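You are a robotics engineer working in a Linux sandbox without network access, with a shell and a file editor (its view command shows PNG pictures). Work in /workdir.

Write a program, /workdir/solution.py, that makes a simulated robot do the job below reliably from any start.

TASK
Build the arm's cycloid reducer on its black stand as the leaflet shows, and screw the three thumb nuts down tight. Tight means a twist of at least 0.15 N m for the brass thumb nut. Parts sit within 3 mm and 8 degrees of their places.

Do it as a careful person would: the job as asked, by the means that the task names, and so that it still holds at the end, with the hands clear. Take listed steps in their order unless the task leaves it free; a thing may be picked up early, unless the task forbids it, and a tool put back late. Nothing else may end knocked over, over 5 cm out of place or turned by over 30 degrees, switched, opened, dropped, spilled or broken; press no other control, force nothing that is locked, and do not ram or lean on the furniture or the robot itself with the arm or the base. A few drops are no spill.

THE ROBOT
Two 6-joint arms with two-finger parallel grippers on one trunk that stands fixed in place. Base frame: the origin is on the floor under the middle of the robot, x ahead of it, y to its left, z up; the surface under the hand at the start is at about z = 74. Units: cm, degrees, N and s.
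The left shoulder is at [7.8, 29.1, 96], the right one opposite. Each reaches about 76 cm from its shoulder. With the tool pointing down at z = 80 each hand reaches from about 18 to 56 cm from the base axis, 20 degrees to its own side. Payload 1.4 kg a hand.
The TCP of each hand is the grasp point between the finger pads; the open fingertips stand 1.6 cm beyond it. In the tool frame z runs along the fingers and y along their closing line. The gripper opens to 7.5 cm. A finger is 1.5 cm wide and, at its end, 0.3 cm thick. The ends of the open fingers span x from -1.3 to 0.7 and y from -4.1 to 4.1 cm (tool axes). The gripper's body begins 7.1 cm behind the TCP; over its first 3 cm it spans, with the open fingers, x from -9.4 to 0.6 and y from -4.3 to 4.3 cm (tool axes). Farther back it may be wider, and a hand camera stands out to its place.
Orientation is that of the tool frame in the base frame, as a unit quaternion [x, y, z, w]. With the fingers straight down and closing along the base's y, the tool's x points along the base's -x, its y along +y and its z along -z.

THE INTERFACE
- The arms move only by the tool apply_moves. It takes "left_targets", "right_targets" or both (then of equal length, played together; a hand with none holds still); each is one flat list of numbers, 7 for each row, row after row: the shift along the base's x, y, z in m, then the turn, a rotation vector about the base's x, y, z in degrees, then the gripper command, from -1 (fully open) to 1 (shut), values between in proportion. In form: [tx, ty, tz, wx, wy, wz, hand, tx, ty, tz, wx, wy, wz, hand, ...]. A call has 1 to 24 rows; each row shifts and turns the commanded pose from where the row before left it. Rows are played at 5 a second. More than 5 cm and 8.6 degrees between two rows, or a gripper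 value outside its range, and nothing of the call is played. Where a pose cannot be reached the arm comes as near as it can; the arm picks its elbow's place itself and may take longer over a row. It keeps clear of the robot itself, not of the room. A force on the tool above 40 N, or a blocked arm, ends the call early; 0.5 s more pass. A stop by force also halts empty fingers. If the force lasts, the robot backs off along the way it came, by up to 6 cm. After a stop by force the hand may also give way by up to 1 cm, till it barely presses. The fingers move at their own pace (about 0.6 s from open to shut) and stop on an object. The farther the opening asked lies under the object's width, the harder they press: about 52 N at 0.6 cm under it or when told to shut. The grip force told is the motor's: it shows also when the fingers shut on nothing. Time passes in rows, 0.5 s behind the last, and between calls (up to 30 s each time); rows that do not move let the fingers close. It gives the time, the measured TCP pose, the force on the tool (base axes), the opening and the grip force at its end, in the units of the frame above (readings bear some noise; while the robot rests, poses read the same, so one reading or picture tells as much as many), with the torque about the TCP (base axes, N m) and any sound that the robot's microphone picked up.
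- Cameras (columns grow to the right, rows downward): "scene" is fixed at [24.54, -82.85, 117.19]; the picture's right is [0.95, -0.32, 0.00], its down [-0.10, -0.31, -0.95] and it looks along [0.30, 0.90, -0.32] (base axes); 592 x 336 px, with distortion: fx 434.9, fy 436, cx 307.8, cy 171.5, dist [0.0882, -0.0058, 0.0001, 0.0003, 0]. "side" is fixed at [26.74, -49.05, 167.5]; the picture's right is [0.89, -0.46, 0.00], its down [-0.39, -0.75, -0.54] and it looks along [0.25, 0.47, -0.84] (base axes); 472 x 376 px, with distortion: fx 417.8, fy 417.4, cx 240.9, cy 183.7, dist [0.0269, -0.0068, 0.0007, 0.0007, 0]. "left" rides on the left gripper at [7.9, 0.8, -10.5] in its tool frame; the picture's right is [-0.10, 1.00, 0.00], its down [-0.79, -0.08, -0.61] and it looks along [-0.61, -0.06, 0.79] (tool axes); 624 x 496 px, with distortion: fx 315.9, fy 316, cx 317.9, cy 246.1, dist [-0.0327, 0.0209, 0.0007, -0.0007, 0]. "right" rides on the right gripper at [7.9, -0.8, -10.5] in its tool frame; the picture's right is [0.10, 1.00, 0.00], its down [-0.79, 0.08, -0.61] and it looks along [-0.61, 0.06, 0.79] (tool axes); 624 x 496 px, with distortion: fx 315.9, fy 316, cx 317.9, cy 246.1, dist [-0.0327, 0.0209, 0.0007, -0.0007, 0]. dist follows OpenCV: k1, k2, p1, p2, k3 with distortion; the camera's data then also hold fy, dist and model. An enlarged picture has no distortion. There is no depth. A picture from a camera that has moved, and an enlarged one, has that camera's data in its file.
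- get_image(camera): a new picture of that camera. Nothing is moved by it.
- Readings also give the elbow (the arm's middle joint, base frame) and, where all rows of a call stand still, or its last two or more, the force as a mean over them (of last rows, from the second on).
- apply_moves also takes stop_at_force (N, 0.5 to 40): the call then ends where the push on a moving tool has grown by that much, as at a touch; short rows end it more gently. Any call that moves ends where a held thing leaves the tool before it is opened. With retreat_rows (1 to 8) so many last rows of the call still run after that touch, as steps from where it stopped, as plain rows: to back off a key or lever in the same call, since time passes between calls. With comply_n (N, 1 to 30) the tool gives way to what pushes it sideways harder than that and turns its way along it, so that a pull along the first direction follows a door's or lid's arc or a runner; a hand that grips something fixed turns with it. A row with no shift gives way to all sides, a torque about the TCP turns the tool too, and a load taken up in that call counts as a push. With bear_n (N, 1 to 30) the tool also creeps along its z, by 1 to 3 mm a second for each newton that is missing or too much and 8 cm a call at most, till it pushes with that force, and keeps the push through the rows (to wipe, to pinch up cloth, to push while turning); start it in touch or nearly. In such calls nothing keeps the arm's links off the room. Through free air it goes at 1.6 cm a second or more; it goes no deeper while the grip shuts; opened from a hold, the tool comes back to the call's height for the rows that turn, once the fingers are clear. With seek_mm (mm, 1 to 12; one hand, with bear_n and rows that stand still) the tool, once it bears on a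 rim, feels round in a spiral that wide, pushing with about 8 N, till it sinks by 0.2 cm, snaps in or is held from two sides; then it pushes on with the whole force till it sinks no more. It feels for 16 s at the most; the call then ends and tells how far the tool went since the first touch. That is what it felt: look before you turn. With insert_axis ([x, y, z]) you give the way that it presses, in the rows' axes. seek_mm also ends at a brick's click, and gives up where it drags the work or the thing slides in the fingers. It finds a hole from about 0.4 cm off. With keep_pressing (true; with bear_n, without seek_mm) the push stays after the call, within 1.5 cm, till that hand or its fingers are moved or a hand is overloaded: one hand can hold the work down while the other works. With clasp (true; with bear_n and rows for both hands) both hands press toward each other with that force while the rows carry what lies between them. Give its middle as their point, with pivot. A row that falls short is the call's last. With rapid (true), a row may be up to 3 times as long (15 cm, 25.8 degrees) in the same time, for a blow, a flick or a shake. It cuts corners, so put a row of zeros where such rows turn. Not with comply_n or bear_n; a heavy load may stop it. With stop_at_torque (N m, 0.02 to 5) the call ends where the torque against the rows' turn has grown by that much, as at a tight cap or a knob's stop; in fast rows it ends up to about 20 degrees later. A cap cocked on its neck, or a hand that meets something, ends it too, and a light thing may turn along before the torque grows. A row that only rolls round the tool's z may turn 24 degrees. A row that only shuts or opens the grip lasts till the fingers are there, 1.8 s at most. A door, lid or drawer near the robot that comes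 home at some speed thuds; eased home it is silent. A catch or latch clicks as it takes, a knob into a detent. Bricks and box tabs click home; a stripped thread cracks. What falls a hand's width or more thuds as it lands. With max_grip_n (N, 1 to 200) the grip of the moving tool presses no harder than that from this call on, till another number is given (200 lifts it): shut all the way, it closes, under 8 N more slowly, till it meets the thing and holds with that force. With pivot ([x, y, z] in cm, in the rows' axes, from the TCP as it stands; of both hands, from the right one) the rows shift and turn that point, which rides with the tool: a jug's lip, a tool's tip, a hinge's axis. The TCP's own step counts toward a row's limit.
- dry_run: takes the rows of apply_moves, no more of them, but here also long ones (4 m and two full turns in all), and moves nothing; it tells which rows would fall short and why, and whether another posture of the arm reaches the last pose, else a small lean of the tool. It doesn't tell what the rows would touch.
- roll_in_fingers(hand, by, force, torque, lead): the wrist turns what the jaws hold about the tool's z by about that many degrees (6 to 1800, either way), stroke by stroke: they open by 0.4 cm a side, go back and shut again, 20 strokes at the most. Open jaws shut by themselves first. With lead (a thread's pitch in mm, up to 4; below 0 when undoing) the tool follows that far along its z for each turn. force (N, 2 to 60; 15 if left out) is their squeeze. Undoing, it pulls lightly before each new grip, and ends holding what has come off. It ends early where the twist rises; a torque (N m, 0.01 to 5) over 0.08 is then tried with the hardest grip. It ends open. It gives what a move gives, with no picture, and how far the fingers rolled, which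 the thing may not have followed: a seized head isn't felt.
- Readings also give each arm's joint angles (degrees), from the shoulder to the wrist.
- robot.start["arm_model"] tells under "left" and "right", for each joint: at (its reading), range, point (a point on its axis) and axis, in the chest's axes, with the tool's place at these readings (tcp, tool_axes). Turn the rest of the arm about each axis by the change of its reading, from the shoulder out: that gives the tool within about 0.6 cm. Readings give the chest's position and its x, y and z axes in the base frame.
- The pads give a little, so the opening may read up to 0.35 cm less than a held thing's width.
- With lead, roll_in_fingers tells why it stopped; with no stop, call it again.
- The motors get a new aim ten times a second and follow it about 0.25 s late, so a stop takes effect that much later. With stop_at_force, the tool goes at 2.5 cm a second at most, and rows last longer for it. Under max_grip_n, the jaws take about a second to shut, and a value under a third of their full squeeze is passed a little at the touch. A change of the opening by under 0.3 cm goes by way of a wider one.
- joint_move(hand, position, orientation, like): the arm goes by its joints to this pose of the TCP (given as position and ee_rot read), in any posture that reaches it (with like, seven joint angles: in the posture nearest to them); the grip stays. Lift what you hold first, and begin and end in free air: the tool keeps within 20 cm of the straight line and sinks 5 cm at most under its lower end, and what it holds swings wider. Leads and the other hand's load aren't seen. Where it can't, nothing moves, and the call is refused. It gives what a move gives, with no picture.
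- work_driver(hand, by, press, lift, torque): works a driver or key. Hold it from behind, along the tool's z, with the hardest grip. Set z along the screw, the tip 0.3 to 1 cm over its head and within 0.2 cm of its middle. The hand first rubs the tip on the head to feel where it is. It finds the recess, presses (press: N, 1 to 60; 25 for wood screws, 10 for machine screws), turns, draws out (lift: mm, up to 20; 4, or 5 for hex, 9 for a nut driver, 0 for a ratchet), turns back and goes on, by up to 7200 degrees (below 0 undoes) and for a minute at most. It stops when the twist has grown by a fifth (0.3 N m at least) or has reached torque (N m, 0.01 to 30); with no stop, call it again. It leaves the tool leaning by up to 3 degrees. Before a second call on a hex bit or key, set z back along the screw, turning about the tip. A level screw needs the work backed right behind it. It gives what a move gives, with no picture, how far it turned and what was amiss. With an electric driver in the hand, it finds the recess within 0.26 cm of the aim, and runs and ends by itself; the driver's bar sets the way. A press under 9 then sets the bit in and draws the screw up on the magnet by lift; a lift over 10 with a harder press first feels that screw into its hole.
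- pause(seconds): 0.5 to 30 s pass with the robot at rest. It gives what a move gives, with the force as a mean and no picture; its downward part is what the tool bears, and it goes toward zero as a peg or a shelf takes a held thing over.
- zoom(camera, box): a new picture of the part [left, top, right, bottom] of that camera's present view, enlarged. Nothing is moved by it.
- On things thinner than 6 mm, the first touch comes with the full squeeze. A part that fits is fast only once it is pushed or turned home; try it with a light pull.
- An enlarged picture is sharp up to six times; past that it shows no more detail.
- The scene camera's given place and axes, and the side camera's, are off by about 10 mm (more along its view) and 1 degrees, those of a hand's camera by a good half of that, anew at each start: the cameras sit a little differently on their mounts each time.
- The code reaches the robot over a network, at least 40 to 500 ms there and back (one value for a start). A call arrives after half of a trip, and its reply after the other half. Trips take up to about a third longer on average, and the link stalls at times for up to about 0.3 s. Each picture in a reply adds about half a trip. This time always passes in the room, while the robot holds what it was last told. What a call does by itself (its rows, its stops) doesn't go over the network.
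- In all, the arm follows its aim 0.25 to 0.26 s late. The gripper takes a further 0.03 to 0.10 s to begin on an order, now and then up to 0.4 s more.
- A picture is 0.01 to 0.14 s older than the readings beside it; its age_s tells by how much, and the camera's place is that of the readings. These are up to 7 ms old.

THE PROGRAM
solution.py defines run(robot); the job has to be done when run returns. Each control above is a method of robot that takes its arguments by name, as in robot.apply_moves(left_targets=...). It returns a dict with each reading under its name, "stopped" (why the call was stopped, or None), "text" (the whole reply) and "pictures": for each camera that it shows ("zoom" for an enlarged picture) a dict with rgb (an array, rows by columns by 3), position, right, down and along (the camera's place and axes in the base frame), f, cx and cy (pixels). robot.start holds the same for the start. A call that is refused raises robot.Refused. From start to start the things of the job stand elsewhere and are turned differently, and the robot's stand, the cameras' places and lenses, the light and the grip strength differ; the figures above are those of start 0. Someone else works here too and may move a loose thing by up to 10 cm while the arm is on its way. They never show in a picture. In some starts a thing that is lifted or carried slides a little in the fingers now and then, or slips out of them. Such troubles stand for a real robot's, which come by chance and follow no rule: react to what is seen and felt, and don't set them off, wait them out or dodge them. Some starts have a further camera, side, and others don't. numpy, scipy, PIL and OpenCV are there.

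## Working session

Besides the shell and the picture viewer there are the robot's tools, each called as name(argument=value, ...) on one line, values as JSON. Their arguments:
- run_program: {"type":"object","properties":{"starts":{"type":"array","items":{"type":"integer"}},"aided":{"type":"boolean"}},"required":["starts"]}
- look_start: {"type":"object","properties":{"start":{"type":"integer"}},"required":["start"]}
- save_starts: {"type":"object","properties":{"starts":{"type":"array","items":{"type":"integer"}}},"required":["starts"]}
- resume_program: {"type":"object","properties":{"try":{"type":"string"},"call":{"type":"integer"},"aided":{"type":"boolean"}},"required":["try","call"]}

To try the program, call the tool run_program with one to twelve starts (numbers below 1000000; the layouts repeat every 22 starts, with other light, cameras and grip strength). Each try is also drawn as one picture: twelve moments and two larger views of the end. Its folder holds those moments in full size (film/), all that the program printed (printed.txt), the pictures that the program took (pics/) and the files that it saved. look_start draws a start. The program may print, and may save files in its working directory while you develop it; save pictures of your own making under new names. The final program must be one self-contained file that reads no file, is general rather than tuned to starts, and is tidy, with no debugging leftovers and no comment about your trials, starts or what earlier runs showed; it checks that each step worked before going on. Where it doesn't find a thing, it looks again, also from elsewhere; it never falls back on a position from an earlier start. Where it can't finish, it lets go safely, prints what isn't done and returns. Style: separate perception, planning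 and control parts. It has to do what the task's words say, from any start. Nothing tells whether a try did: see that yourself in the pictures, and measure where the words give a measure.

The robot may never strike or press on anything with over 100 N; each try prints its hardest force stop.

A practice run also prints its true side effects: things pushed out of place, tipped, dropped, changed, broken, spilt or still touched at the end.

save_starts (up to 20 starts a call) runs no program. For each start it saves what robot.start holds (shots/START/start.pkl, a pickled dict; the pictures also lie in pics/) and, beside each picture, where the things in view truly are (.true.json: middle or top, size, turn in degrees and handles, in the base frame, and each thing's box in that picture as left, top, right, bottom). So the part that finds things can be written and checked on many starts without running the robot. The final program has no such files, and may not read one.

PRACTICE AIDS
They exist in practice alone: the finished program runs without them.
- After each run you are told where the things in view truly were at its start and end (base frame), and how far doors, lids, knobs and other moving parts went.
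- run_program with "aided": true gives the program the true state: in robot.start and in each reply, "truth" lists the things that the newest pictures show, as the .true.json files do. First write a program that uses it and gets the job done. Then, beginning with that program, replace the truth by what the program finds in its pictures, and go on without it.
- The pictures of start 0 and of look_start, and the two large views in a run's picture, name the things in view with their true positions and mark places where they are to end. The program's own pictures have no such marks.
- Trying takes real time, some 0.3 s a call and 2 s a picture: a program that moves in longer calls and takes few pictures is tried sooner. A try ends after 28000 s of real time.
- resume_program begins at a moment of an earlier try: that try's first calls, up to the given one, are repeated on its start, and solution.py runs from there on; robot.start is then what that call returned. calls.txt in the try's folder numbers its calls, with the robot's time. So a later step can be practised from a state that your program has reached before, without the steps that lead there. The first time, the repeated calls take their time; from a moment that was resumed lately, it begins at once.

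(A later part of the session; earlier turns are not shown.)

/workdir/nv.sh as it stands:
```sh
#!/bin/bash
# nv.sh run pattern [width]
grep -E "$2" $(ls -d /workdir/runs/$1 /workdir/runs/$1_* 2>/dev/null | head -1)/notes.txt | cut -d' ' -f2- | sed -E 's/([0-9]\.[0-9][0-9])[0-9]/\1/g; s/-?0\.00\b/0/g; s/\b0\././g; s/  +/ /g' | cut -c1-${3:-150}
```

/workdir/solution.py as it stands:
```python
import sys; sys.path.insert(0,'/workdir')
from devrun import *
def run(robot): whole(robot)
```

```bash
cd /workdir && ./nv.sh 017_start14 'plan white|pick white|SETBACK|STOPPED|best turn|set down|  sight|REACH' 135 | awk '/plan white/{f=1} f' | head -24; grep -B6 -m1 STOPPED runs/017_start14/notes.txt | cut -c1-170; grep 'SETBACK the stand' runs/017_start14/notes.txt
```

```text
p210 t889 plan white spacer [[right 6.08 False] [right 6.08 False] [left 6.11 False]] [[left 5.47] [right 5.43]]
p211 t901 pick white spacer right moved (-.56 .66 0) 0 joints (-7.71 44.82 12.23 -12.65 .75 4.40)
p212 t907 best turn 3.28
p213 t912 sight .43 1749 (.34 .46 .27 0 0 0) held .44 (0 0 -.16) (2.26 .17 .3)
p213 t915 STOPPED stopped in row 5 (right hand): the force on the tool passed its limit at 40 N (the readings are from after the stop);
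p213 t916 SETBACK stopped in row 5 (right hand): the force on the tool passed its limit at 40 N (the readings are from after the stop);
p213 t926 set down (44.26 -44.62 73.69) 4.77
p213 t929 plan white spacer [[left 6.11 False] [left 6.12 False] [right 7.52 False]] [[left 5.47] [right 6.82]]
p214 t939 pick white spacer left moved (-.01 -.20 0) 0 joints (-39.12 42.86 18.27 -13.07 .20 -.04)
p215 t947 best turn 4.37
p216 t951 sight .59 1036 (.13 .12 .07 0 0 0) held .68 (-.01 0 -.06) (.13 0 .01)
p217 t953 sight .50 1281 (-.02 -.05 .02 0 0 0) held .54 (-.01 0 -.19) (2.24 -.11 .19)
p218 t955 sight .49 1257 (.05 .05 .05 0 0 0) held .54 (-.01 0 -.18) (2.00 -.11 .09)
p218 t955 SETBACK a pose is out of reach
p218 t964 set down (28.02 -6.31 74.33) 1.94
p218 t967 plan white spacer [[left 7.61 False] [left 7.62 False] [right 7.62 False]] [[left 6.96] [right 6.83]]
p219 t971 pick white spacer left moved (.15 -.83 0) 0 joints (-59.93 63.04 -23.25 8.06 -3.10 3.58)
p220 t977 best turn 3.69
p221 t981 sight .57 1033 (.08 0 .06 0 0 0) held .71 (-.01 0 -.07) (.22 -.01 .04)
p222 t983 sight .54 1070 (-.04 -.21 .02 0 .01 0) held .53 (-.01 0 -.18) (2.00 -.22 -.38)
p223 t985 sight .50 1205 (-.01 -.18 .02 0 .01 0) held .55 (-.01 -0 -.20) (2.35 -.24 -.30)
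p224 t987 sight .49 1190 (.05 -.06 .09 0 .01 0) held .54 (-.01 0 -.19) (2.25 -.30 -.75)
p225 t989 sight .53 1110 (.04 .11 .02 0 .01 0) held .52 (-.01 0 -.16) (1.74 -.26 -.75)
p226 t991 sight .49 1195 (.07 .08 .08 0 .01 0) held .59 (0 0 -.06) (.62 0 .30)
c545 p211 t907   glide right 4 miss (0.054 0.006 0.139 -0.226 -0.073 0.013) (0.006 -0.029 0.032) F (0.5 0.6 -2.8)
c546 p212 t907 load white spacer 0.557 154 (-0.131 -0.012 -0.003) (-0.057 -0.036 0.051)
c546 p212 t907 best turn 3.286
c547 p212 t912   glide right 15 miss (-0.214 0.374 -2.072 -0.099 -0.313 -0.543) (-0.745 0.034 -0.972) F (-5.6 -2.7 -2.1)
c548 p213 t912   sight 0.430 1749 (0.346 0.465 0.278 0.001 0.002 0) held 0.449 (-0.006 0.008 -0.163) (2.26 0.171 0.3)
c548 p213 t912 line white spacer gap 0.450 miss (1.146 0.41) twist (0.205 -1.446 -0.005)
c549 p213 t915 STOPPED stopped in row 5 (right hand): the force on the tool passed its limit at 40 N (the readings are from after the stop); the commanded pose is now the
c355 p148 t609 SETBACK the stand is not seen well
c395 p161 t671 SETBACK the stand is not seen well
c613 p229 t1025 SETBACK the stand is not seen well
c665 p239 t1121 SETBACK the stand is not seen well
```

```bash
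cd /workdir; ls; wc -l src/*.py; cat build.sh; cat hooks.py; cat devrun.py
```

```text
__pycache__
build.sh
devlib.py
devrun.py
ed.py
fake.py
hooks.py
lib.py
mp.py
nv.sh
parts_data.py
pics
runs
rv.py
shots
solution.py
src
stand_fits.pkl
start0
t1.py
t10.py
t11.py
t12.py
t13.py
t14.py
t15.py
t16.py
t17.py
t18.py
t19.py
t2.py
t20.py
t21.py
t3.py
t4.py
t5.py
t6.py
t7.py
t8.py
t9.py
tune.py
util.py
v
    20 src/00_head.py
   160 src/10_geom.py
    97 src/20_body.py
   174 src/25_things.py
   196 src/30_vision.py
    69 src/34_calibration.py
   344 src/36_detect.py
   316 src/40_plan.py
   211 src/50_arm.py
   237 src/55_scout.py
   264 src/60_job.py
  2088 total
#!/bin/bash
# lib.py = all sources with development hooks; "final" writes solution.py without them
cd /workdir; cat src/*.py hooks.py > lib.py
if [ "$1" = final ]; then cat src/*.py | grep -v '#dev$' > solution.py; fi


# ---- development hooks
import os as _os, time as _time, pickle as _pickle
np.set_printoptions(precision=3, suppress=True, linewidth=200)
DEV = {"log": None, "robot": None, "views": 0, "t0": _time.time()}
def _fmt(v):
    if isinstance(v, (float, np.floating)): return "%.3f" % v
    if isinstance(v, (list, tuple)): return "[" + " ".join(map(_fmt, v)) + "]"
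    if isinstance(v, np.ndarray): return "(" + " ".join(("%.3f" % x).rstrip("0").rstrip(".") for x in v.ravel()) + ")"
    return str(v)
def note(*values):
    r = DEV["robot"]
    line = ("c%d p%d t%d " % (r.n, r.pics, r.time) if r else "") + " ".join(map(_fmt, values))
    print(line, file=DEV["log"], flush=True)
def keep(view, label, *items):
    """items: (name, frame)"""
    if DEV["log"]:
        with open("fits.pkl", "ab") as f:
            _pickle.dump((DEV["robot"].pics, label, view.focus, view.centre, view.camera, items), f)
def checkpoint(job):
    if DEV["log"]:
        with open("state_%d.pkl" % DEV["robot"].n, "wb") as f:
            _pickle.dump(DEV["freeze"](job), f)
        note("checkpoint")
"""development driver: logging robot, checkpoints"""
import os; os.environ['OPENBLAS_NUM_THREADS']='1'
import sys, time, pickle, io, traceback, shutil, glob
import lib, numpy as np
class Rec:
    def __init__(s,robot,n=0):
        s._r=robot; s.start=robot.start; s.Refused=robot.Refused; s._f=open('log.pkl','wb'); s.n=n; s.pics=0; s.time=robot.start.get('time',0)
        s._log('start',{},robot.start,0)
    def _log(s,name,kw,r,dt):
        r=dict(r); r['pictures']={c:{k:v for k,v in p.items() if k!='rgb'} for c,p in r.get('pictures',{}).items()}
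        pickle.dump((name,kw,r,dt),s._f); s._f.flush()
    def __getattr__(s,name):
        f=getattr(s._r,name)
        def g(**kw):
            if s.__dict__.get('limit') and time.time()>s.limit: raise SystemExit('time limit')
            t=time.time()
            try: r=f(**kw)
            except s.Refused as e: lib.note('REFUSED',name,e); raise
            s.n+=1; s.time=r.get('time',s.time); s._log(name,kw,r,time.time()-t)
            if r.get('pictures'): s.pics+=1
            for l in r.get('text','').split('\n'):
                if any(w in l for w in ('sound','heard','thud','crack','click')): lib.note('SOUND',l)
            return r
        return g
class P(pickle.Pickler):
    def persistent_id(s,o):
        if isinstance(o,Rec): return 'robot'
        if isinstance(o,lib.Kind): return o.name
def freeze(job):
    b=io.BytesIO(); P(b).dump(job); return b.getvalue()
def thaw(path,robot=None):
    class U(pickle.Unpickler):
        def persistent_load(s,p): return robot if p=='robot' else {k.name:k for k in lib.KINDS}[p]
    return U(io.BytesIO(pickle.load(open(path,'rb')))).load()
def start_number(): return int(os.getcwd().split('start')[-1].split('_')[0])
def begin(robot,resume=None,limit=None):
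    """resume: (run folder prefix, call)"""
    robot=Rec(robot,resume[1] if resume else 0); robot.limit=limit and time.time()+limit
    lib.DEV.update(log=open('notes.txt','w'),robot=robot,freeze=freeze); shutil.copy('/workdir/lib.py','lib_used.txt')
    if resume: return thaw(glob.glob('/workdir/runs/%s*/state_%d.pkl'%resume)[0],robot)
    return lib.Job(robot)
def guarded(f):
    t=time.time()
    try: f()
    except BaseException as e:
        lib.note('EXC',traceback.format_exc()); print('EXC',repr(e)[:200])
    lib.note('real',time.time()-t,'cpu',time.process_time(),'MB',__import__('resource').getrusage(0).ru_maxrss//1024)
def whole(robot,resume=None,limit=5000,before=None,until=None):
    job=begin(robot,resume,limit)
    def f():
        if before: before(job)
        if until:
            while not until(job): job.persist(job.fit_next); lib.checkpoint(job)
            return
        try: job.work(); print('DONE')
        except lib.Setback: print('NOT DONE',job.undone())
        job.persist(job.withdraw)
    guarded(f)
```

```bash
cd /workdir; cat src/60_job.py
```

```text
# ======================================================================================
# The job
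# ======================================================================================

SQUEEZE = 0.8  # how far under a part's width the fingers are told to close
TIGHT = 0.3  # N m as read; twice what is asked, since the joints' friction is in the reading


class Job:
    """Brings the parts to their seats one by one, and tightens the nuts."""

    def __init__(self, robot):
        self.arms = {hand: Arm(robot, hand) for hand in HANDS}
        self.scene = Scene()
        self.scout = Scout(self.arms, self.scene)
        self.tight = []

    @property
    def models(self):
        return {hand: self.arms[hand].model for hand in self.scout.calibrated}

    def work(self):
        if self.scene.eccentric is None:  #dev
            self.persist(self.prepare)
        checkpoint(self)  #dev
        while open_seats(self.scene):
            self.persist(self.fit_next)
            checkpoint(self)  #dev
        for nut in self.scene.fitted[-NUT.count:]:
            if nut in self.tight: continue  #dev
            self.persist(self.tighten, nut)
            checkpoint(self)  #dev

    def undone(self):
        counts = [(kind, kind.count - sum(part.kind is kind for part in self.scene.fitted)) for kind in KINDS]
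        return ([f"{count} x {kind.name} not fitted" for kind, count in counts if count]
                + [f"{NUT.count - len(self.tight)} x {NUT.name} not tightened"])

    def persist(self, step, *arguments, attempts=8):
        """Tries a step till it works, each time with empty hands and in another way."""
        self.scene.shunned.clear()
        for attempt in range(attempts):
            try:
                if attempt:
                    self.free_hands()
                return step(*arguments)
            except Setback as setback:
                print("Setback:", setback)
                note("SETBACK", setback)  #dev
                checkpoint(self)  #dev
                self.scene.shunned += [self.arms[hand].tool[:3, :3] for hand in self.scout.working]
        raise Setback("it does not work after several attempts")

    def free_hands(self):
        """Sets down what a hand still holds, and notes where it lost what it held."""
        for arm in [self.arms[hand] for hand in self.scout.working]:
            arm.grip(arm.opening)
            if arm.load and arm.holding:
                self.set_down(arm, resting_spot(arm.model, self.scene, arm.tool, arm.load))
            elif arm.load:
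                self.scene.forget(arm.tool[:3, 3], 25)
                arm.load = None
            elif arm.holding:
                arm.grip(arm.gap + 1)

    def prepare(self):
        self.scout.calibrate()
        if self.scene.stand is None:
            raise Setback("the stand was not found")
        self.scout.survey(KINDS)
        self.scene.set_gear(self.scout.shaft_yaw())

    def withdraw(self):
        self.free_hands()
        for hand in list(self.scout.working):
            self.scout.park(hand)

    def fit_next(self):
        """Brings a part to the next seat, by way of the table where one grasp cannot do it."""
        seat = open_seats(self.scene)[0]
        for _ in range(6):
            plan = plan_carry(self.models, self.scene, self.scout.find(seat.kind), seat)
            if plan.hand is None:
                break
            arm = self.scout.call(plan.hand)
            if not self.pick(arm, plan.part, plan.grasp):
                continue
            if plan.spot is None:
                self.insert(arm, seat)
                return self.let_go(arm, seat)
            self.set_down(arm, plan.spot)
        raise Setback("the " + seat.kind.name + " cannot be brought to its place")

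    def pick(self, arm, part, grasp):
        """Takes a part, unless a close look shows it to lie otherwise than was planned for."""
        kind, before = part.kind, Part(part.kind, part.frame)
        rise = max(kind.height - kind.grip_height, 1.2) + 2.2
        arm.travel(Obstacles(self.scene), shifted(grasp, rise * EZ), opening_for(kind))
        seen = self.scout.inspect(arm, part)
        turned = wrap(part.yaw - before.yaw, 2 * np.pi / (2 if part.lying else kind.fold or 1))
        note("pick", kind.name, arm.hand, "moved", part.foot - before.foot, turned / DEG, "joints", arm.model.joints(grasp) / DEG)  #dev
        if length(part.foot - before.foot) > 1.5 or (kind is not FLANGE and abs(turned) > 12 * DEG):
            return False
        corrected = upright(seen.foot, turned * (kind is not FLANGE)) @ shifted(grasp, -before.foot)
        self.take(arm, seen, within_reach(arm.model, corrected))
        self.scene.loose.remove(part)
        arm.move(shifted(arm.tool, 2.5 * EZ))
        self.scout.inspect_load(arm)
        return True

    def take(self, arm, part, grasp):
        kind = part.kind
        if not arm.reach(grasp):
            raise Setback("the fingers do not get down to the " + kind.name)
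        held = inverse(arm.tool) @ part.frame
        arm.grip(kind.width - SQUEEZE)
        note("gripped", arm.gap, held[:3, 3])  #dev
        if abs(arm.gap - kind.width) > 0.5:
            raise Setback("the fingers missed the " + kind.name)
        arm.load = Part(kind, shifted(held, -EY * Part(kind, held).centre[1]))

    def set_down(self, arm, spot):
        """Leaves the held part on the table; spot holds the place and the tool's axes."""
        kind = arm.load.kind
        tool = shifted(spot, spot[:3, 3] - Part(kind, spot @ arm.load.frame).foot)
        arm.travel(Obstacles(self.scene), shifted(tool, 2.2 * EZ))
        arm.move(shifted(tool, 0.5 * EZ))
        arm.press(spot[:3, 3], shifted(tool, -0.2 * EZ), 0.5)
        part = Part(kind, arm.held)
        note("set down", part.foot, lean(part.frame) / DEG)  #dev
        if not part.lying:
            part.frame = upright(np.r_[part.foot[:2], TABLE], part.yaw)
        arm.load = None
        self.scene.loose.append(part)
        arm.grip(opening_for(kind))
        arm.move(shifted(arm.tool, 3.5 * EZ))

    def insert(self, arm, seat):
        """Slips the held part over what it has to go on, and lowers it till the fingers can let go."""
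        def holding_at(height):
            return self.scene.stand @ seat.at(height) @ inverse(arm.load.frame)

        turned = best_turn(arm.model, self.scene, seat, arm.load.frame)
        if turned is None:
            raise Setback("the seat is out of reach with this grasp")
        arm.load.frame = arm.load.frame @ inverse(turned)
        arm.travel(Obstacles(self.scene), holding_at(seat.entry + 1.6))
        for _ in range(4):
            stand = self.enter(arm, seat)
            if stand is not None and self.lower(arm, seat, stand):
                return
            arm.move(holding_at(seat.entry + 0.7))
        raise Setback("the " + seat.kind.name + " does not go on")

    def enter(self, arm, seat):
        """Gets the held part's underside past the entry; gives the stand's pose as last seen, or None."""
        gap = self.line_up(arm, seat)
        arm.sink(arm.held[:3, 3], gap + 0.55)
        for jiggled in (False, True):
            if jiggled:
                arm.jiggle(arm.held[:3, 3], 1.5, 0.13, 0.1 / seat.kind.radius * bool(seat.kind.fold))
            stand = self.scout.sight_seat(arm, seat)
            note("sunk", seat.entry - (inverse(stand) @ arm.held)[2, 3], "F", arm.force)  #dev
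            if (inverse(stand) @ arm.held)[2, 3] < seat.entry - 0.25:
                return stand
        return None

    def line_up(self, arm, seat):
        """Brings the held part just above where it enters; gives the gap that is left."""
        for attempt in range(10):
            target, held = self.scout.sight_seat(arm, seat) @ seat.at(seat.entry), arm.held
            point, twist = held[:3, 3], turn_vector(target @ inverse(held))
            gap, landing = point[2] - target[2, 3], arm.landing(point)
            miss, ease = landing @ (target[:3, 3] - 0.08 * EZ - point), 1 + max(attempt - 2, 0) / 6
            note("line", seat.kind.name, "gap", gap, "miss", miss, "twist", twist / DEG)  #dev
            if gap < 0.05 and length(miss) > seat.slack:
                arm.move(shifted(arm.tool, (0.6 - gap) * EZ))
            elif gap > 0.85 or length(miss) > 0.4 or length(twist[:2]) > 1.8 * DEG * ease:
                arm.move(shifted(target, 0.45 * np.r_[-landing[:, 2], 1]) @ inverse(arm.load.frame))
            elif max(length(miss), abs(twist[2]) * max(seat.kind.radius, 3)) > seat.slack * ease:
                arm.wiggle(point, miss, twist[2])
            else:
                return gap
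        raise Setback("the " + seat.kind.name + " cannot be lined up")

    def lower(self, arm, seat, stand):
        """Takes a part that has entered the rest of the way down; tells whether it got there."""
        def above():
            return (inverse(stand) @ arm.held)[2, 3] - seat.release

        if above() > 0.1:
            arm.press(arm.held[:3, 3], stand @ seat.at(seat.release) @ inverse(arm.load.frame),
                      3 * (seat.release == seat.height))
        for force, twist in ((2, 0.06), (3, 0.12), (6, 0.18)):
            if above() > 0.18:
                arm.jiggle(arm.held[:3, 3], force, 0.13, twist / seat.kind.radius)
        note("lowered", above())  #dev
        return above() <= 0.18

    def let_go(self, arm, seat):
        """Opens the fingers and checks the part. One that stands proud is pressed home, or else taken out again."""
        kind, part, held = seat.kind, Part(seat.kind, seat.frame), arm.load.frame
        top = kind.height - kind.grip_height
        arm.load = None
        self.scene.forget(arm.tool[:3, 3], 20)
        arm.grip(kind.width + 0.7)
        for force in (4, 10, None):
            arm.move(self.scene.stand @ seat.at(seat.release + top + 1.2) @ inverse(held))
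            height, stand = self.scout.sight_fitted(arm, part, seat.height, seat.entry + 0.2)
            if height < seat.height + 0.17:
                return self.scene.seat(part)
            if force:
                arm.grip(sum(kind.face) - 0.3)
                arm.press(arm.tool[:3, 3], stand @ seat.at(seat.height + top) @ inverse(held), force)
                arm.jiggle(arm.tool[:3, 3], force, 0.08, 0.1 / kind.radius)
        arm.grip(kind.width + 0.7)
        self.take(arm, Part(kind, stand @ seat.at(height)), stand @ seat.at(max(height, seat.release)) @ inverse(held))
        raise Setback("the " + kind.name + " does not go home")

    def tighten(self, nut):
        """Turns a nut down its stud, stroke by stroke, till it is tight."""
        scene, twists = self.scene, [0]
        hand, grips = plan_stroke(self.models, scene, nut)
        if len(grips) < 4:
            raise Setback("there is no room to turn the nut")
        arm = self.scout.call(hand)
        arm.travel(Obstacles(scene), shifted(grips[0], carry(scene.stand, nut.foot + 3 * EZ)), opening_for(NUT))
        for _ in range(10 * len(YAWS) // len(grips)):
            nut.frame[2, 3], stand = self.scout.sight_fitted(arm, nut, THREAD_END, THREAD_START + 0.2)
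            turns = (nut.foot[2] - THREAD_END) / PITCH
            drops = np.linspace(0, 0.25 if nut.foot[2] > THREAD_START - 0.05 else 0.08, len(grips))
            tools = [shifted(grip, carry(stand, nut.foot - drop * EZ)) for grip, drop in zip(grips, drops)]
            if not arm.reach(tools[0]):
                raise Setback("the fingers do not get down to the nut")
            arm.grip(NUT.width - SQUEEZE)
            free = 0 if twists[-1] > TIGHT else int((turns - 0.4) * len(YAWS))
            done = 1
            while done < len(tools) and min(twists[-2:]) < TIGHT:
                arm.sweep(tools[done:max(free, done + 2)])
                done = min(max(free, done + 2), len(tools))
                twists.append(arm.torque[2])
                note("twist", turns, done, arm.torque, arm.force, arm.gap)  #dev
                if not arm.holding:
                    raise Setback("the fingers slid off the nut")
            arm.grip(opening_for(NUT))
            if min(twists[-2:]) >= TIGHT:
                if turns > 2.5:
                    raise Setback("the nut binds before it is down")
                return self.tight.append(nut)
            arm.sweep(tools[done - 2::-1])
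        raise Setback("the nut does not get tight")


def run(robot):
    job = Job(robot)
    try:
        job.work()
        print("The reducer is built and its nuts are tight.")
    except Setback:
        print("Not done:", "; ".join(job.undone()))
    try:
        job.persist(job.withdraw)
    except Setback:
        print("Not done: the hands are not clear of the work.")
```

```bash
cd /workdir; cat src/00_head.py src/10_geom.py src/20_body.py src/25_things.py
```

```text
"""Assembles the cycloid reducer on its stand and tightens the three thumb nuts.

The file has five parts: geometry, models of the things, perception, planning and control;
the job itself comes last. Lengths are in cm, angles in radians, poses are 4 x 4 matrices.
"""
import itertools

import cv2
import numpy as np
from scipy.optimize import least_squares
from scipy.spatial import ConvexHull
from scipy.spatial.transform import Rotation

cv2.setNumThreads(1)


class Setback(Exception):
    """A step did not work; another attempt may."""


# ======================================================================================
# Geometry
# ======================================================================================

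DEG = np.pi / 180
EX, EY, EZ = np.eye(3)
HANDS = ("left", "right")


def turn(vector):
    """Rotation matrix of a rotation vector."""
    return cv2.Rodrigues(np.asarray(vector, float))[0]


def turn_vector(matrix):
    return Rotation.from_matrix(matrix[:3, :3]).as_rotvec()


def pose(rotation=None, place=(0, 0, 0)):
    result = np.eye(4)
    if rotation is not None:
        result[:3, :3] = rotation
    result[:3, 3] = place
    return result


def upright(place, yaw=0.0):
    return pose(turn(EZ * yaw), place)


def inverse(frame):
    return pose(frame[:3, :3].T, -frame[:3, :3].T @ frame[:3, 3])


def carry(frame, points):
    """Points given in a frame, expressed in that frame's parent."""
    return np.asarray(points, float) @ frame[:3, :3].T + frame[:3, 3]


def shifted(frame, shift):
    return pose(frame[:3, :3], frame[:3, 3] + shift)


def nudged(frame, step):
    """The frame after a shift (step[:3]) and a turn (step[3:]) in its own axes."""
    return frame @ pose(turn(step[3:]), step[:3])


def difference(frame, other):
    """The step that nudges the frame onto the other."""
    relative = inverse(frame) @ other
    return np.r_[relative[:3, 3], turn_vector(relative)]


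def between(first, last, share):
    return nudged(first, difference(first, last) * share)


def length(vectors):
    return np.linalg.norm(vectors, axis=-1)


def unit(vectors):
    return vectors / np.maximum(length(vectors), 1e-9)[..., None]


def heading(vector):
    return np.arctan2(vector[1], vector[0])


def toward(angle):
    return np.stack([np.cos(angle), np.sin(angle), np.zeros_like(angle)], -1)


def wrap(angle, period=2 * np.pi):
    return (angle + period / 2) % period - period / 2


def lean(frame):
    """Angle between the frame's z axis and its parent's."""
    return np.arccos(np.clip(frame[2, 2], -1, 1))


def hand_axes(yaw, tilt, roll=0.0):
    """Tool orientation with the fingers tilted from straight down toward the heading yaw."""
    return turn(EZ * yaw) @ turn(-EY * tilt) @ np.diag([-1.0, 1.0, -1.0]) @ turn(EZ * roll)


class Kinematics:
    """One arm. Its joints are: base turn, shoulder, elbow, wrist pitch, wrist yaw and roll."""

    AXES = np.array([EZ, EY, EY, EY, EZ, EX])
    LINKS = np.array([[2, 0, 0], [0, 0, 26.4], [24.5, 0, 6], [7.4, 0, 0], [0, 0, 0], [16.63, 0, -4.4]])
    TOOL = np.array([[0.0, 0, 1], [0, 1, 0], [-1, 0, 0]])

    def __init__(self, hand):
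        self.side = 1 if hand == "left" else -1
        self.base = np.array([6.0, 30.0 * self.side, 96.0])
        self.limits = DEG * np.array([[-145, 145], [-88, 118], [-76, 85], [-88, 88], [-88, 88], [-118, 118]])
        along = unit(np.array([-0.609, -0.06 * self.side, 0.791]))
        right = unit(np.cross(along, EZ))
        self.mount = pose(np.c_[right, np.cross(along, right), along], [7.94, 0.78 * self.side, -10.46])

    def from_reading(self, angles):
        turn_, shoulder, _, elbow, pitch, yaw, roll = angles
        return DEG * np.array([-self.side * turn_, shoulder, elbow - 90, pitch,
                               self.side * (yaw - 90), -self.side * roll])

    def chain(self, joints):
        """Each joint's place and axis, and the tool's pose."""
        rotation, place = np.eye(3), self.base
        places, axes = np.empty((6, 3)), np.empty((6, 3))
        for index in range(6):
            places[index], axes[index] = place, rotation @ self.AXES[index]
            rotation = rotation @ turn(self.AXES[index] * joints[index])
            place = place + rotation @ self.LINKS[index]
        return places, axes, pose(rotation @ self.TOOL, place)

    def forward(self, joints):
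        return self.chain(joints)[2]

    def jacobian(self, joints, point):
        """How a point that rides with the tool, and the tool's orientation, move with each joint."""
        places, axes, _ = self.chain(joints)
        return np.r_[np.cross(axes, point - places).T, axes.T]

    def load(self, joints):
        """Roughly the torque in N m that the arm's weight puts on each joint."""
        places, axes, tool = self.chain(joints)
        centres = np.array([places[1:3].mean(0), places[2:4].mean(0), places[4], carry(tool, [-4.4, 0, -10])])
        weights = np.array([0.137, 0.098, 0.078, 0.078])[:, None] * (np.arange(6) < np.c_[[2, 3, 4, 6]])
        levers = centres[:, None] - places
        return (weights * (levers[..., 0] * axes[:, 1] - levers[..., 1] * axes[:, 0])).sum(0)

    def solve(self, tool):
        """Joint angles for tool poses (one or an array of them); NaN where out of reach."""
        axes = tool[..., :3, :3] @ self.TOOL.T
        wrist = tool[..., :3, 3] - axes @ self.LINKS[5] - self.base
        base = np.arctan2(wrist[..., 1], wrist[..., 0])
        cos, sin = np.cos(base)[..., None], np.sin(base)[..., None]
        ahead = cos * axes[..., 0, :] + sin * axes[..., 1, :]
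        across = cos * axes[..., 1, :] - sin * axes[..., 0, :]
        pitch = np.arctan2(-axes[..., 2, 0], ahead[..., 0])
        yaw = np.arcsin(np.clip(across[..., 0], -1, 1))
        roll = np.arctan2(-across[..., 2], across[..., 1])
        out = length(wrist[..., :2]) - self.LINKS[0, 0] - self.LINKS[3, 0] * np.cos(pitch)
        up = wrist[..., 2] + self.LINKS[3, 0] * np.sin(pitch)
        upper, lower, span = length(self.LINKS[1]), length(self.LINKS[2]), np.hypot(out, up)
        with np.errstate(invalid="ignore"):
            bend = np.arccos((span ** 2 - upper ** 2 - lower ** 2) / (2 * upper * lower))
        shoulder = np.arctan2(out, up) - np.arctan2(lower * np.sin(bend), upper + lower * np.cos(bend))
        elbow = bend - np.arctan2(self.LINKS[2, 0], self.LINKS[2, 2])
        return np.stack([base, shoulder, elbow, pitch - shoulder - elbow, yaw, roll], -1)

    def room(self, joints):
        """The smallest angle that any joint has left to its limit; negative if there is none."""
        left = np.minimum(joints - self.limits[:, 0], self.limits[:, 1] - joints)
        return np.nan_to_num(left, nan=-1.0).min(-1)


# ======================================================================================
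# Models of the things
# ======================================================================================

class Shape:
    """What a thing looks like (edges) and what room it takes (upright tubes, convex blocks)."""

    def __init__(self, step=0.1):
        self.step = step
        self.points, self.tangents, self.bright = np.zeros((3, 0, 3))
        self.walls = np.zeros((0, 4))
        self.tubes = np.zeros((0, 6))
        self.blocks = []

    def curve(self, points, tangents, bright=0.0):
        """Edge samples; bright points to the brighter side where that is known."""
        self.points = np.vstack([self.points, points])
        self.tangents = np.vstack([self.tangents, np.broadcast_to(tangents, points.shape)])
        self.bright = np.vstack([self.bright, np.broadcast_to(bright, points.shape)])
        return self

    def ring(self, radius, height, at=(0, 0), outside=0, count=None):
        """A level circular edge; outside is 1 if it is brighter outside, -1 if inside."""
        count = count or max(12, int(2 * np.pi * radius / self.step))
        outward = toward((np.arange(count) + 0.5) * 2 * np.pi / count)
        return self.curve([at[0], at[1], height] + radius * outward, np.cross(EZ, outward), outside * outward)

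    def line(self, start, end, bright=0.0, count=None):
        start, end = np.asarray(start, float), np.asarray(end, float)
        count = count or max(2, int(length(end - start) / self.step))
        shares = (np.arange(count)[:, None] + 0.5) / count
        return self.curve(start + shares * (end - start), unit(end - start), bright)

    def tube(self, inner, outer, low, high, at=(0, 0)):
        self.tubes = np.vstack([self.tubes, [at[0], at[1], inner, outer, low, high]])
        return self

    def wall(self, radius, low, high, at=(0, 0), count=None):
        """The two straight outlines of an upright cylinder."""
        count = count or max(2, int((high - low) / self.step))
        heights = low + (np.arange(count) + 0.5) / count * (high - low)
        self.walls = np.vstack([self.walls] + [[at[0], at[1], z, side * radius] for z in heights for side in (1, -1)])
        return self

    def block(self, corners):
        self.blocks.append(np.unique(ConvexHull(corners).equations.round(6), axis=0))
        return self

    def add(self, other, frame=np.eye(4), edges=True):
        """Takes in another shape that stands upright at the given pose."""
        def moved(rows):
            return np.c_[rows[:, :2] @ frame[:2, :2].T + frame[:2, 3], rows[:, 2:]]

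        if edges:
            self.curve(carry(frame, other.points), other.tangents @ frame[:3, :3].T, other.bright @ frame[:3, :3].T)
            self.walls = np.vstack([self.walls, moved(other.walls) + [0, 0, frame[2, 3], 0]])
        self.tubes = np.vstack([self.tubes, moved(other.tubes) + [0, 0, 0, 0, frame[2, 3], frame[2, 3]]])
        self.blocks += [planes @ inverse(frame) for planes in other.blocks]
        return self

    def edges(self, eye):
        """Points, tangents and bright sides of all edges for an eye given in the thing's frame."""
        if not len(self.walls):
            return self.points, self.tangents, self.bright
        centres, radii = self.walls[:, :3], self.walls[:, 3]
        sight = eye[:2] - centres[:, :2]
        spread = np.sign(radii) * np.arccos(np.minimum(np.abs(radii) / length(sight), 1))
        outline = centres + np.abs(radii)[:, None] * toward(heading(sight.T) + spread)
        return (np.vstack([self.points, outline]), np.vstack([self.tangents, np.tile(EZ, (len(radii), 1))]),
                np.vstack([self.bright, np.zeros_like(outline)]))

    def hides(self, points, eye, margin):
        """Which of the points this thing, grown by the margin, hides from the eye."""
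        rays = eye - points
        rays[np.abs(rays) < 1e-9] = 1e-9
        hidden = np.zeros(len(points), bool)
        if len(self.tubes):
            x, y, inner, outer, low, high = self.tubes.T[:, :, None]
            ends = np.stack([low - margin - points[:, 2], high + margin - points[:, 2]]) / rays[:, 2]
            enter, leave = np.maximum(ends.min(0), 0), np.minimum(ends.max(0), 1)
            dx, dy = points[:, 0] - x, points[:, 1] - y
            nearest = np.clip(-(dx * rays[:, 0] + dy * rays[:, 1]) / (rays[:, :2] ** 2).sum(1), enter, leave)
            radii = [np.hypot(dx + at * rays[:, 0], dy + at * rays[:, 1]) for at in (nearest, enter, leave)]
            hidden = ((enter < leave) & (radii[0] < outer + margin)
                      & (np.maximum(radii[1], radii[2]) > inner - margin)).any(0)
        for planes in self.blocks:
            rate = rays @ planes[:, :3].T + 1e-12
            crossing = -(points @ planes[:, :3].T + planes[:, 3] - margin) / rate
            enter = np.where(rate < 0, crossing, 0).max(1).clip(0)
            hidden |= enter < np.where(rate > 0, crossing, 1).min(1)
        return hidden


def box_corners(low, high):
    return np.array(list(itertools.product(*zip(low, high))), float)


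TABLE = 74.0
PLATE_HEIGHT = 6.2
TRAY_HEIGHT = 1.0
BEAM = np.array([[-8, -43.2, 80.3], [16.5, 43.2, 86.1]])  # the bar that carries the arms
ECCENTRICITY = 0.2
PINS = 3.4 * toward(np.arange(8) * np.pi / 4)
STUDS = 6.2 * toward(np.arange(3) * 2 * np.pi / 3)
PIN_TOP, SHAFT_TOP, SPIGOT_TOP, STUD_TOP = 1.2, 0.98, 2.3, 4.0
THREAD_START, THREAD_END, PITCH = 3.3, 2.7, 0.1  # heights of a nut's underside, and its way per turn


def stand_shape():
    """Origin: the middle of the plate's top. The x axis points at the stud that faces an edge."""
    shape = Shape(0.15)
    for at in PINS:
        shape.ring(0.3, 1.066, at, -1, 14).ring(0.183, 1.21, at, 0, 10).ring(0.3, 0, at, 1, 10)
        shape.wall(0.3, 0.1, 0.9, at, 3).tube(0, 0.3, 0, 1.066, at).tube(0, 0.183, 0, 1.21, at)
    for at in STUDS:
        shape.wall(0.3, 2.7, 3.7, at, 6).ring(0.2, 4.01, at, 0, 10).ring(0.3, 2.72, at, 0, 12)
        shape.tube(0, 0.3, 0, 3.89, at)
    shape.ring(0.255, 2.2, outside=-1, count=14).ring(0.155, SPIGOT_TOP, count=10)
    shape.tube(0, 0.255, 0, 2.2).tube(0, 0.155, 0, SPIGOT_TOP)
    for outward in toward(np.arange(4) * np.pi / 2):
        along = np.cross(EZ, outward)
        corner, middle = 6.6 * (outward + along), 7.786 * outward - 0.135 * EZ
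        shape.ring(0.449, 0.016, corner, -1, 20).ring(0.197, 0.016, corner, 1, 12)
        shape.line(middle - 7 * along, middle + 7 * along, outward, 25)
    return shape.block(box_corners([-7.7, -7.7, -0.8], [7.7, 7.7, -0.1]))


def shaft_shape():
    """The motor's shaft; its flat faces -x."""
    arc = toward(np.linspace(-2.2, 2.2, 24))
    shape = Shape(0.03).curve(0.39 * arc + SHAFT_TOP * EZ, np.cross(EZ, arc), -arc)
    shape.line([-0.27, -0.28, SHAFT_TOP], [-0.27, 0.28, SHAFT_TOP], EX, 24)
    return shape.tube(0, 0.255, 0, 2.25)


def sleeve(radius, bore, height, chamfer, countersink):
    shape = Shape(max(0.08, radius / 12))
    shape.tube(bore, radius, chamfer, height - max(chamfer, countersink))
    shape.tube(bore + countersink, radius - chamfer, 0, height).wall(radius, 0.15, height - 0.15, count=10)
    shape.ring(radius, height - chamfer).ring(radius - chamfer, height).ring(radius, chamfer)
    return shape.ring(bore + countersink, height).ring(bore, height - countersink)


def bearing_shape(radius, bore, height, seal):
    shape = sleeve(radius, bore, height, 0.082, 0.094)
    return shape.ring(seal[0], height + 0.006, outside=-1).ring(seal[1], height + 0.006, outside=1)


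def cam_shapes():
    core = Shape(0.08).ring(0.85, 1).ring(0.85, 0).wall(0.85, 0.1, 0.9).tube(0, 0.85, 0, 0.9).tube(0.7, 0.85, 0, 1)
    hole, flat = (-ECCENTRICITY, 0), -ECCENTRICITY - 0.283
    marks = Shape(0.07).ring(0.48, 1, hole).ring(0.417, 0.937, hole)
    return core, marks.line([flat, -0.27, 0.96], [flat, 0.27, 0.96], count=14)


def disc_shape():
    angles = (np.arange(140) + 0.5) * 2 * np.pi / 140
    outward = unit(3.4 * toward(angles) + 8 * ECCENTRICITY * toward(8 * angles))
    outline = 3.4 * toward(angles) + ECCENTRICITY * toward(8 * angles) - 0.63 * outward
    shape = Shape(0.14).curve(outline + EZ, np.cross(EZ, outward)).curve(outline, np.cross(EZ, outward))
    shape.ring(1.323, 0.95).ring(1.374, 1).tube(1.323, 2.56, 0, 0.93)
    for lobe in toward(np.arange(7) * 2 * np.pi / 7):
        shape.ring(0.437, 0.95, 2.004 * lobe).ring(0.489, 1, 2.004 * lobe).tube(0, 0.85, 0, 0.93, 2.11 * lobe)
    return shape


def flange_shapes():
    core = Shape(0.14).ring(2.4, 0.735).ring(2.4, 1.135).ring(1.252, 4.177).ring(1.129, 4.3)
    core.ring(0.394, 4.3, outside=1, count=40).wall(1.252, 2.6, 4.0)
    core.tube(0, 2.4, 0.735, 1.135).tube(0, 1.252, 1.1, 4.177).tube(0, 1.129, 1.1, 4.3)
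    marks = Shape()
    for at in 2.0 * toward(np.arange(7) * 2 * np.pi / 7):
        marks.wall(0.2, 0.08, 0.65, at, 6).ring(0.2, 0.06, at).tube(0, 0.2, 0.06, 0.735, at)
    return core, marks


def cover_shapes():
    core = Shape(0.17).ring(2.6, 0.8).ring(2.6, 2.05).ring(1.37, 2.05).wall(2.6, 0.9, 2.0).tube(1.37, 2.6, 0.8, 2.05)
    marks, corners = Shape(0.2), []
    for stud, following in zip(STUDS, np.roll(STUDS, -1, 0)):
        arc, outward = toward(heading(stud) + np.linspace(-1, 1, 9) * np.pi / 3), 1.09 * unit(stud + following)
        for level in (0 * EZ, 0.8 * EZ):
            marks.line(stud + outward + level, following + outward + level)
            marks.curve(stud + 1.09 * arc + level, np.cross(EZ, arc))
            corners.extend(stud + 1.09 * arc[::2] + level)
        marks.ring(0.47, 0.8, stud)
        for share in (0.2, 0.55, 0.8, 1):
            marks.tube(0, 4.15 - 3.1 * share, 0, 0.8, share * stud)
    return core, marks.block(corners)


def nut_shape():
    shape = Shape(0.1).ring(1.147, 1.4).ring(1.166, 0.35).wall(1.183, 0.47, 1.23).ring(0.79, 0)
    shape.ring(0.407, 1.4, count=30).ring(0.33, 1.285, count=30)
    return shape.tube(0.33, 1.166, 0.35, 1.285).tube(0.407, 1.147, 0.35, 1.4).tube(0.33, 0.79, 0, 0.35)


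class Kind:
    """A sort of part. Its frame lies in the middle of its underside.

    shapes: the round core, and the marks that tell how it is turned. fold: the order of its symmetry,
    0 if it is round. grip: the width between the fingers and the height of their tips. face: the
    colour of its top, and the radii between which that colour lies.
    """

    def __init__(self, name, count, radius, height, shapes, fold, grip, face):
        self.name, self.count, self.radius, self.height, self.fold = name, count, radius, height, fold
        self.width, self.grip_height = grip
        self.colour, *self.face = face
        core, marks = shapes if isinstance(shapes, tuple) else (shapes, None)
        self.core = core
        self.shape = Shape().add(core).add(marks or Shape())
        self.marks = marks and marks.add(core, edges=False)
        self.size = np.hypot(2 * radius, height)


CAM = Kind("eccentric cam", 1, 0.85, 1.0, cam_shapes(), 1, (1.7, 0.2), ("warm", 0.5, 0.85))
SMALL_BEARING = Kind("small red bearing", 1, 1.3, 1.0, bearing_shape(1.3, 0.867, 1.004, (1.027, 1.167)),
                     0, (2.6, 0.2), ("warm", 1.027, 1.167))
DISC = Kind("lobed disc", 1, 2.97, 1.0, disc_shape(), 7, (5.75, 0.2), ("warm", 1.33, 2.6))
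ROLLER = Kind("bronze roller", 8, 0.6, 1.8, sleeve(0.6, 0.318, 1.805, 0.112, 0.07),
              0, (1.2, 0.65), ("warm", 0.33, 0.6))
FLANGE = Kind("output flange", 1, 2.4, 4.3, flange_shapes(), 7, (2.5, 2.2), ("white", 0.394, 1.2))
LARGE_BEARING = Kind("large black bearing", 1, 2.1, 1.1, bearing_shape(2.1, 1.271, 1.107, (1.576, 1.847)),
                     0, (4.2, 0.25), ("dark", 1.576, 1.847))
SPACER = Kind("white spacer", 3, 0.8, 1.9, sleeve(0.8, 0.327, 1.905, 0.054, 0.087),
              0, (1.6, 0.5), ("white", 0.33, 0.8))
COVER = Kind("cover", 1, 7.3, 2.1, cover_shapes(), 3, (5.2, 1.0), ("blue", 1.37, 2.6))
NUT = Kind("brass thumb nut", 3, 1.2, 1.4, nut_shape(), 0, (2.4, 0.35), ("warm", 0.36, 1.16))
KINDS = (CAM, SMALL_BEARING, DISC, ROLLER, FLANGE, LARGE_BEARING, SPACER, COVER, NUT)
GEAR = (CAM, SMALL_BEARING, DISC)

FINGERTIP = np.array([[0.65, 0, 1.6], [-0.63, 0, 1.6]])
FINGER_SECTIONS = np.array([[1.6, -0.63, 0.3], [-1.15, -3.0, 0.78], [-5.0, -7.2, 2.36]])  # z, back x, thickness
LENS = 315.9, np.array([317.9, 246.1]), np.array([624, 496])


def finger_shape(gap):
    """Both fingers in the tool's frame."""
    shape = Shape()
    corners = np.array([[0.65, 0.011, 1.6], [-0.627, 0, 1.59], [-2.632, 0.029, -0.8], [-4.234, 0.176, -2.4],
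                        [0.596, 0.18, 1.502], [0.547, 0.27, 1.6], [0.538, 0.759, -1.147], [0.524, 2.356, -5.0]])
    sections = [box_corners([back, 0, z], [0.68, thickness, z]) for z, back, thickness in FINGER_SECTIONS]
    for side in (1, -1):
        def placed(points):
            return (points + EY * gap / 2) * [1, side, 1]

        front, back, waist, root, tip, *outer = placed(corners)
        shape.line(front, back, -side * EY, 12).line(back, waist, -side * EY, 20).line(waist, root, -side * EY, 12)
        shape.line(tip - 0.06 * EY, tip + 0.06 * EY, EZ, 6)
        shape.line(*outer[:2], side * EY, 24).line(*outer[1:], side * EY, 30)
        shape.block(placed(np.vstack(sections[:2]))).block(placed(np.vstack(sections[1:])))
    return shape.block(box_corners([-9.4, -5.5, -12], [0.6, 5.5, -5]))


def hand_points(gap, mount):
    """Points on the hand's skin in the tool's frame, and the berth that each of them needs."""
    points = []
    for z in (1.6, 1.2, 0.7, 0.1, -0.5, -1.15, -2.0, -3.0, -4.0, -5.0):
        back, thickness = (np.interp(-z, -FINGER_SECTIONS[:, 0], FINGER_SECTIONS[:, k]) for k in (1, 2))
        across = np.linspace(back, 0.68, 3 if z > 1 else 5)
        section = [(x, thickness) for x in across] + [(back, 0), (0.68, 0)]
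        points += [(x, side * (gap / 2 + y), z, 0.15 + 0.05 * (1.6 - z)) for x, y in section for side in (1, -1)]
    body = itertools.product((-9.4, -4.4, 0.6), np.linspace(-5, 5, 5), (-5.5, -10))
    wrist = [[-4.4, 0, z] + 3.5 * outward for z in (-14, -19) for outward in toward(np.arange(6) * np.pi / 3)]
    camera = carry(mount, list(itertools.product((-1.2, 1.2), (-0.3, 1.2), (-2.7, -1.5, -0.3))))
    stalk = np.linspace(camera.mean(0), [0, 0, -12], 6)
    points += [(*point, 0.6) for point in (*body, *wrist, *camera, *stalk)]
    return np.array(points)[:, :3], np.array(points)[:, 3]
```

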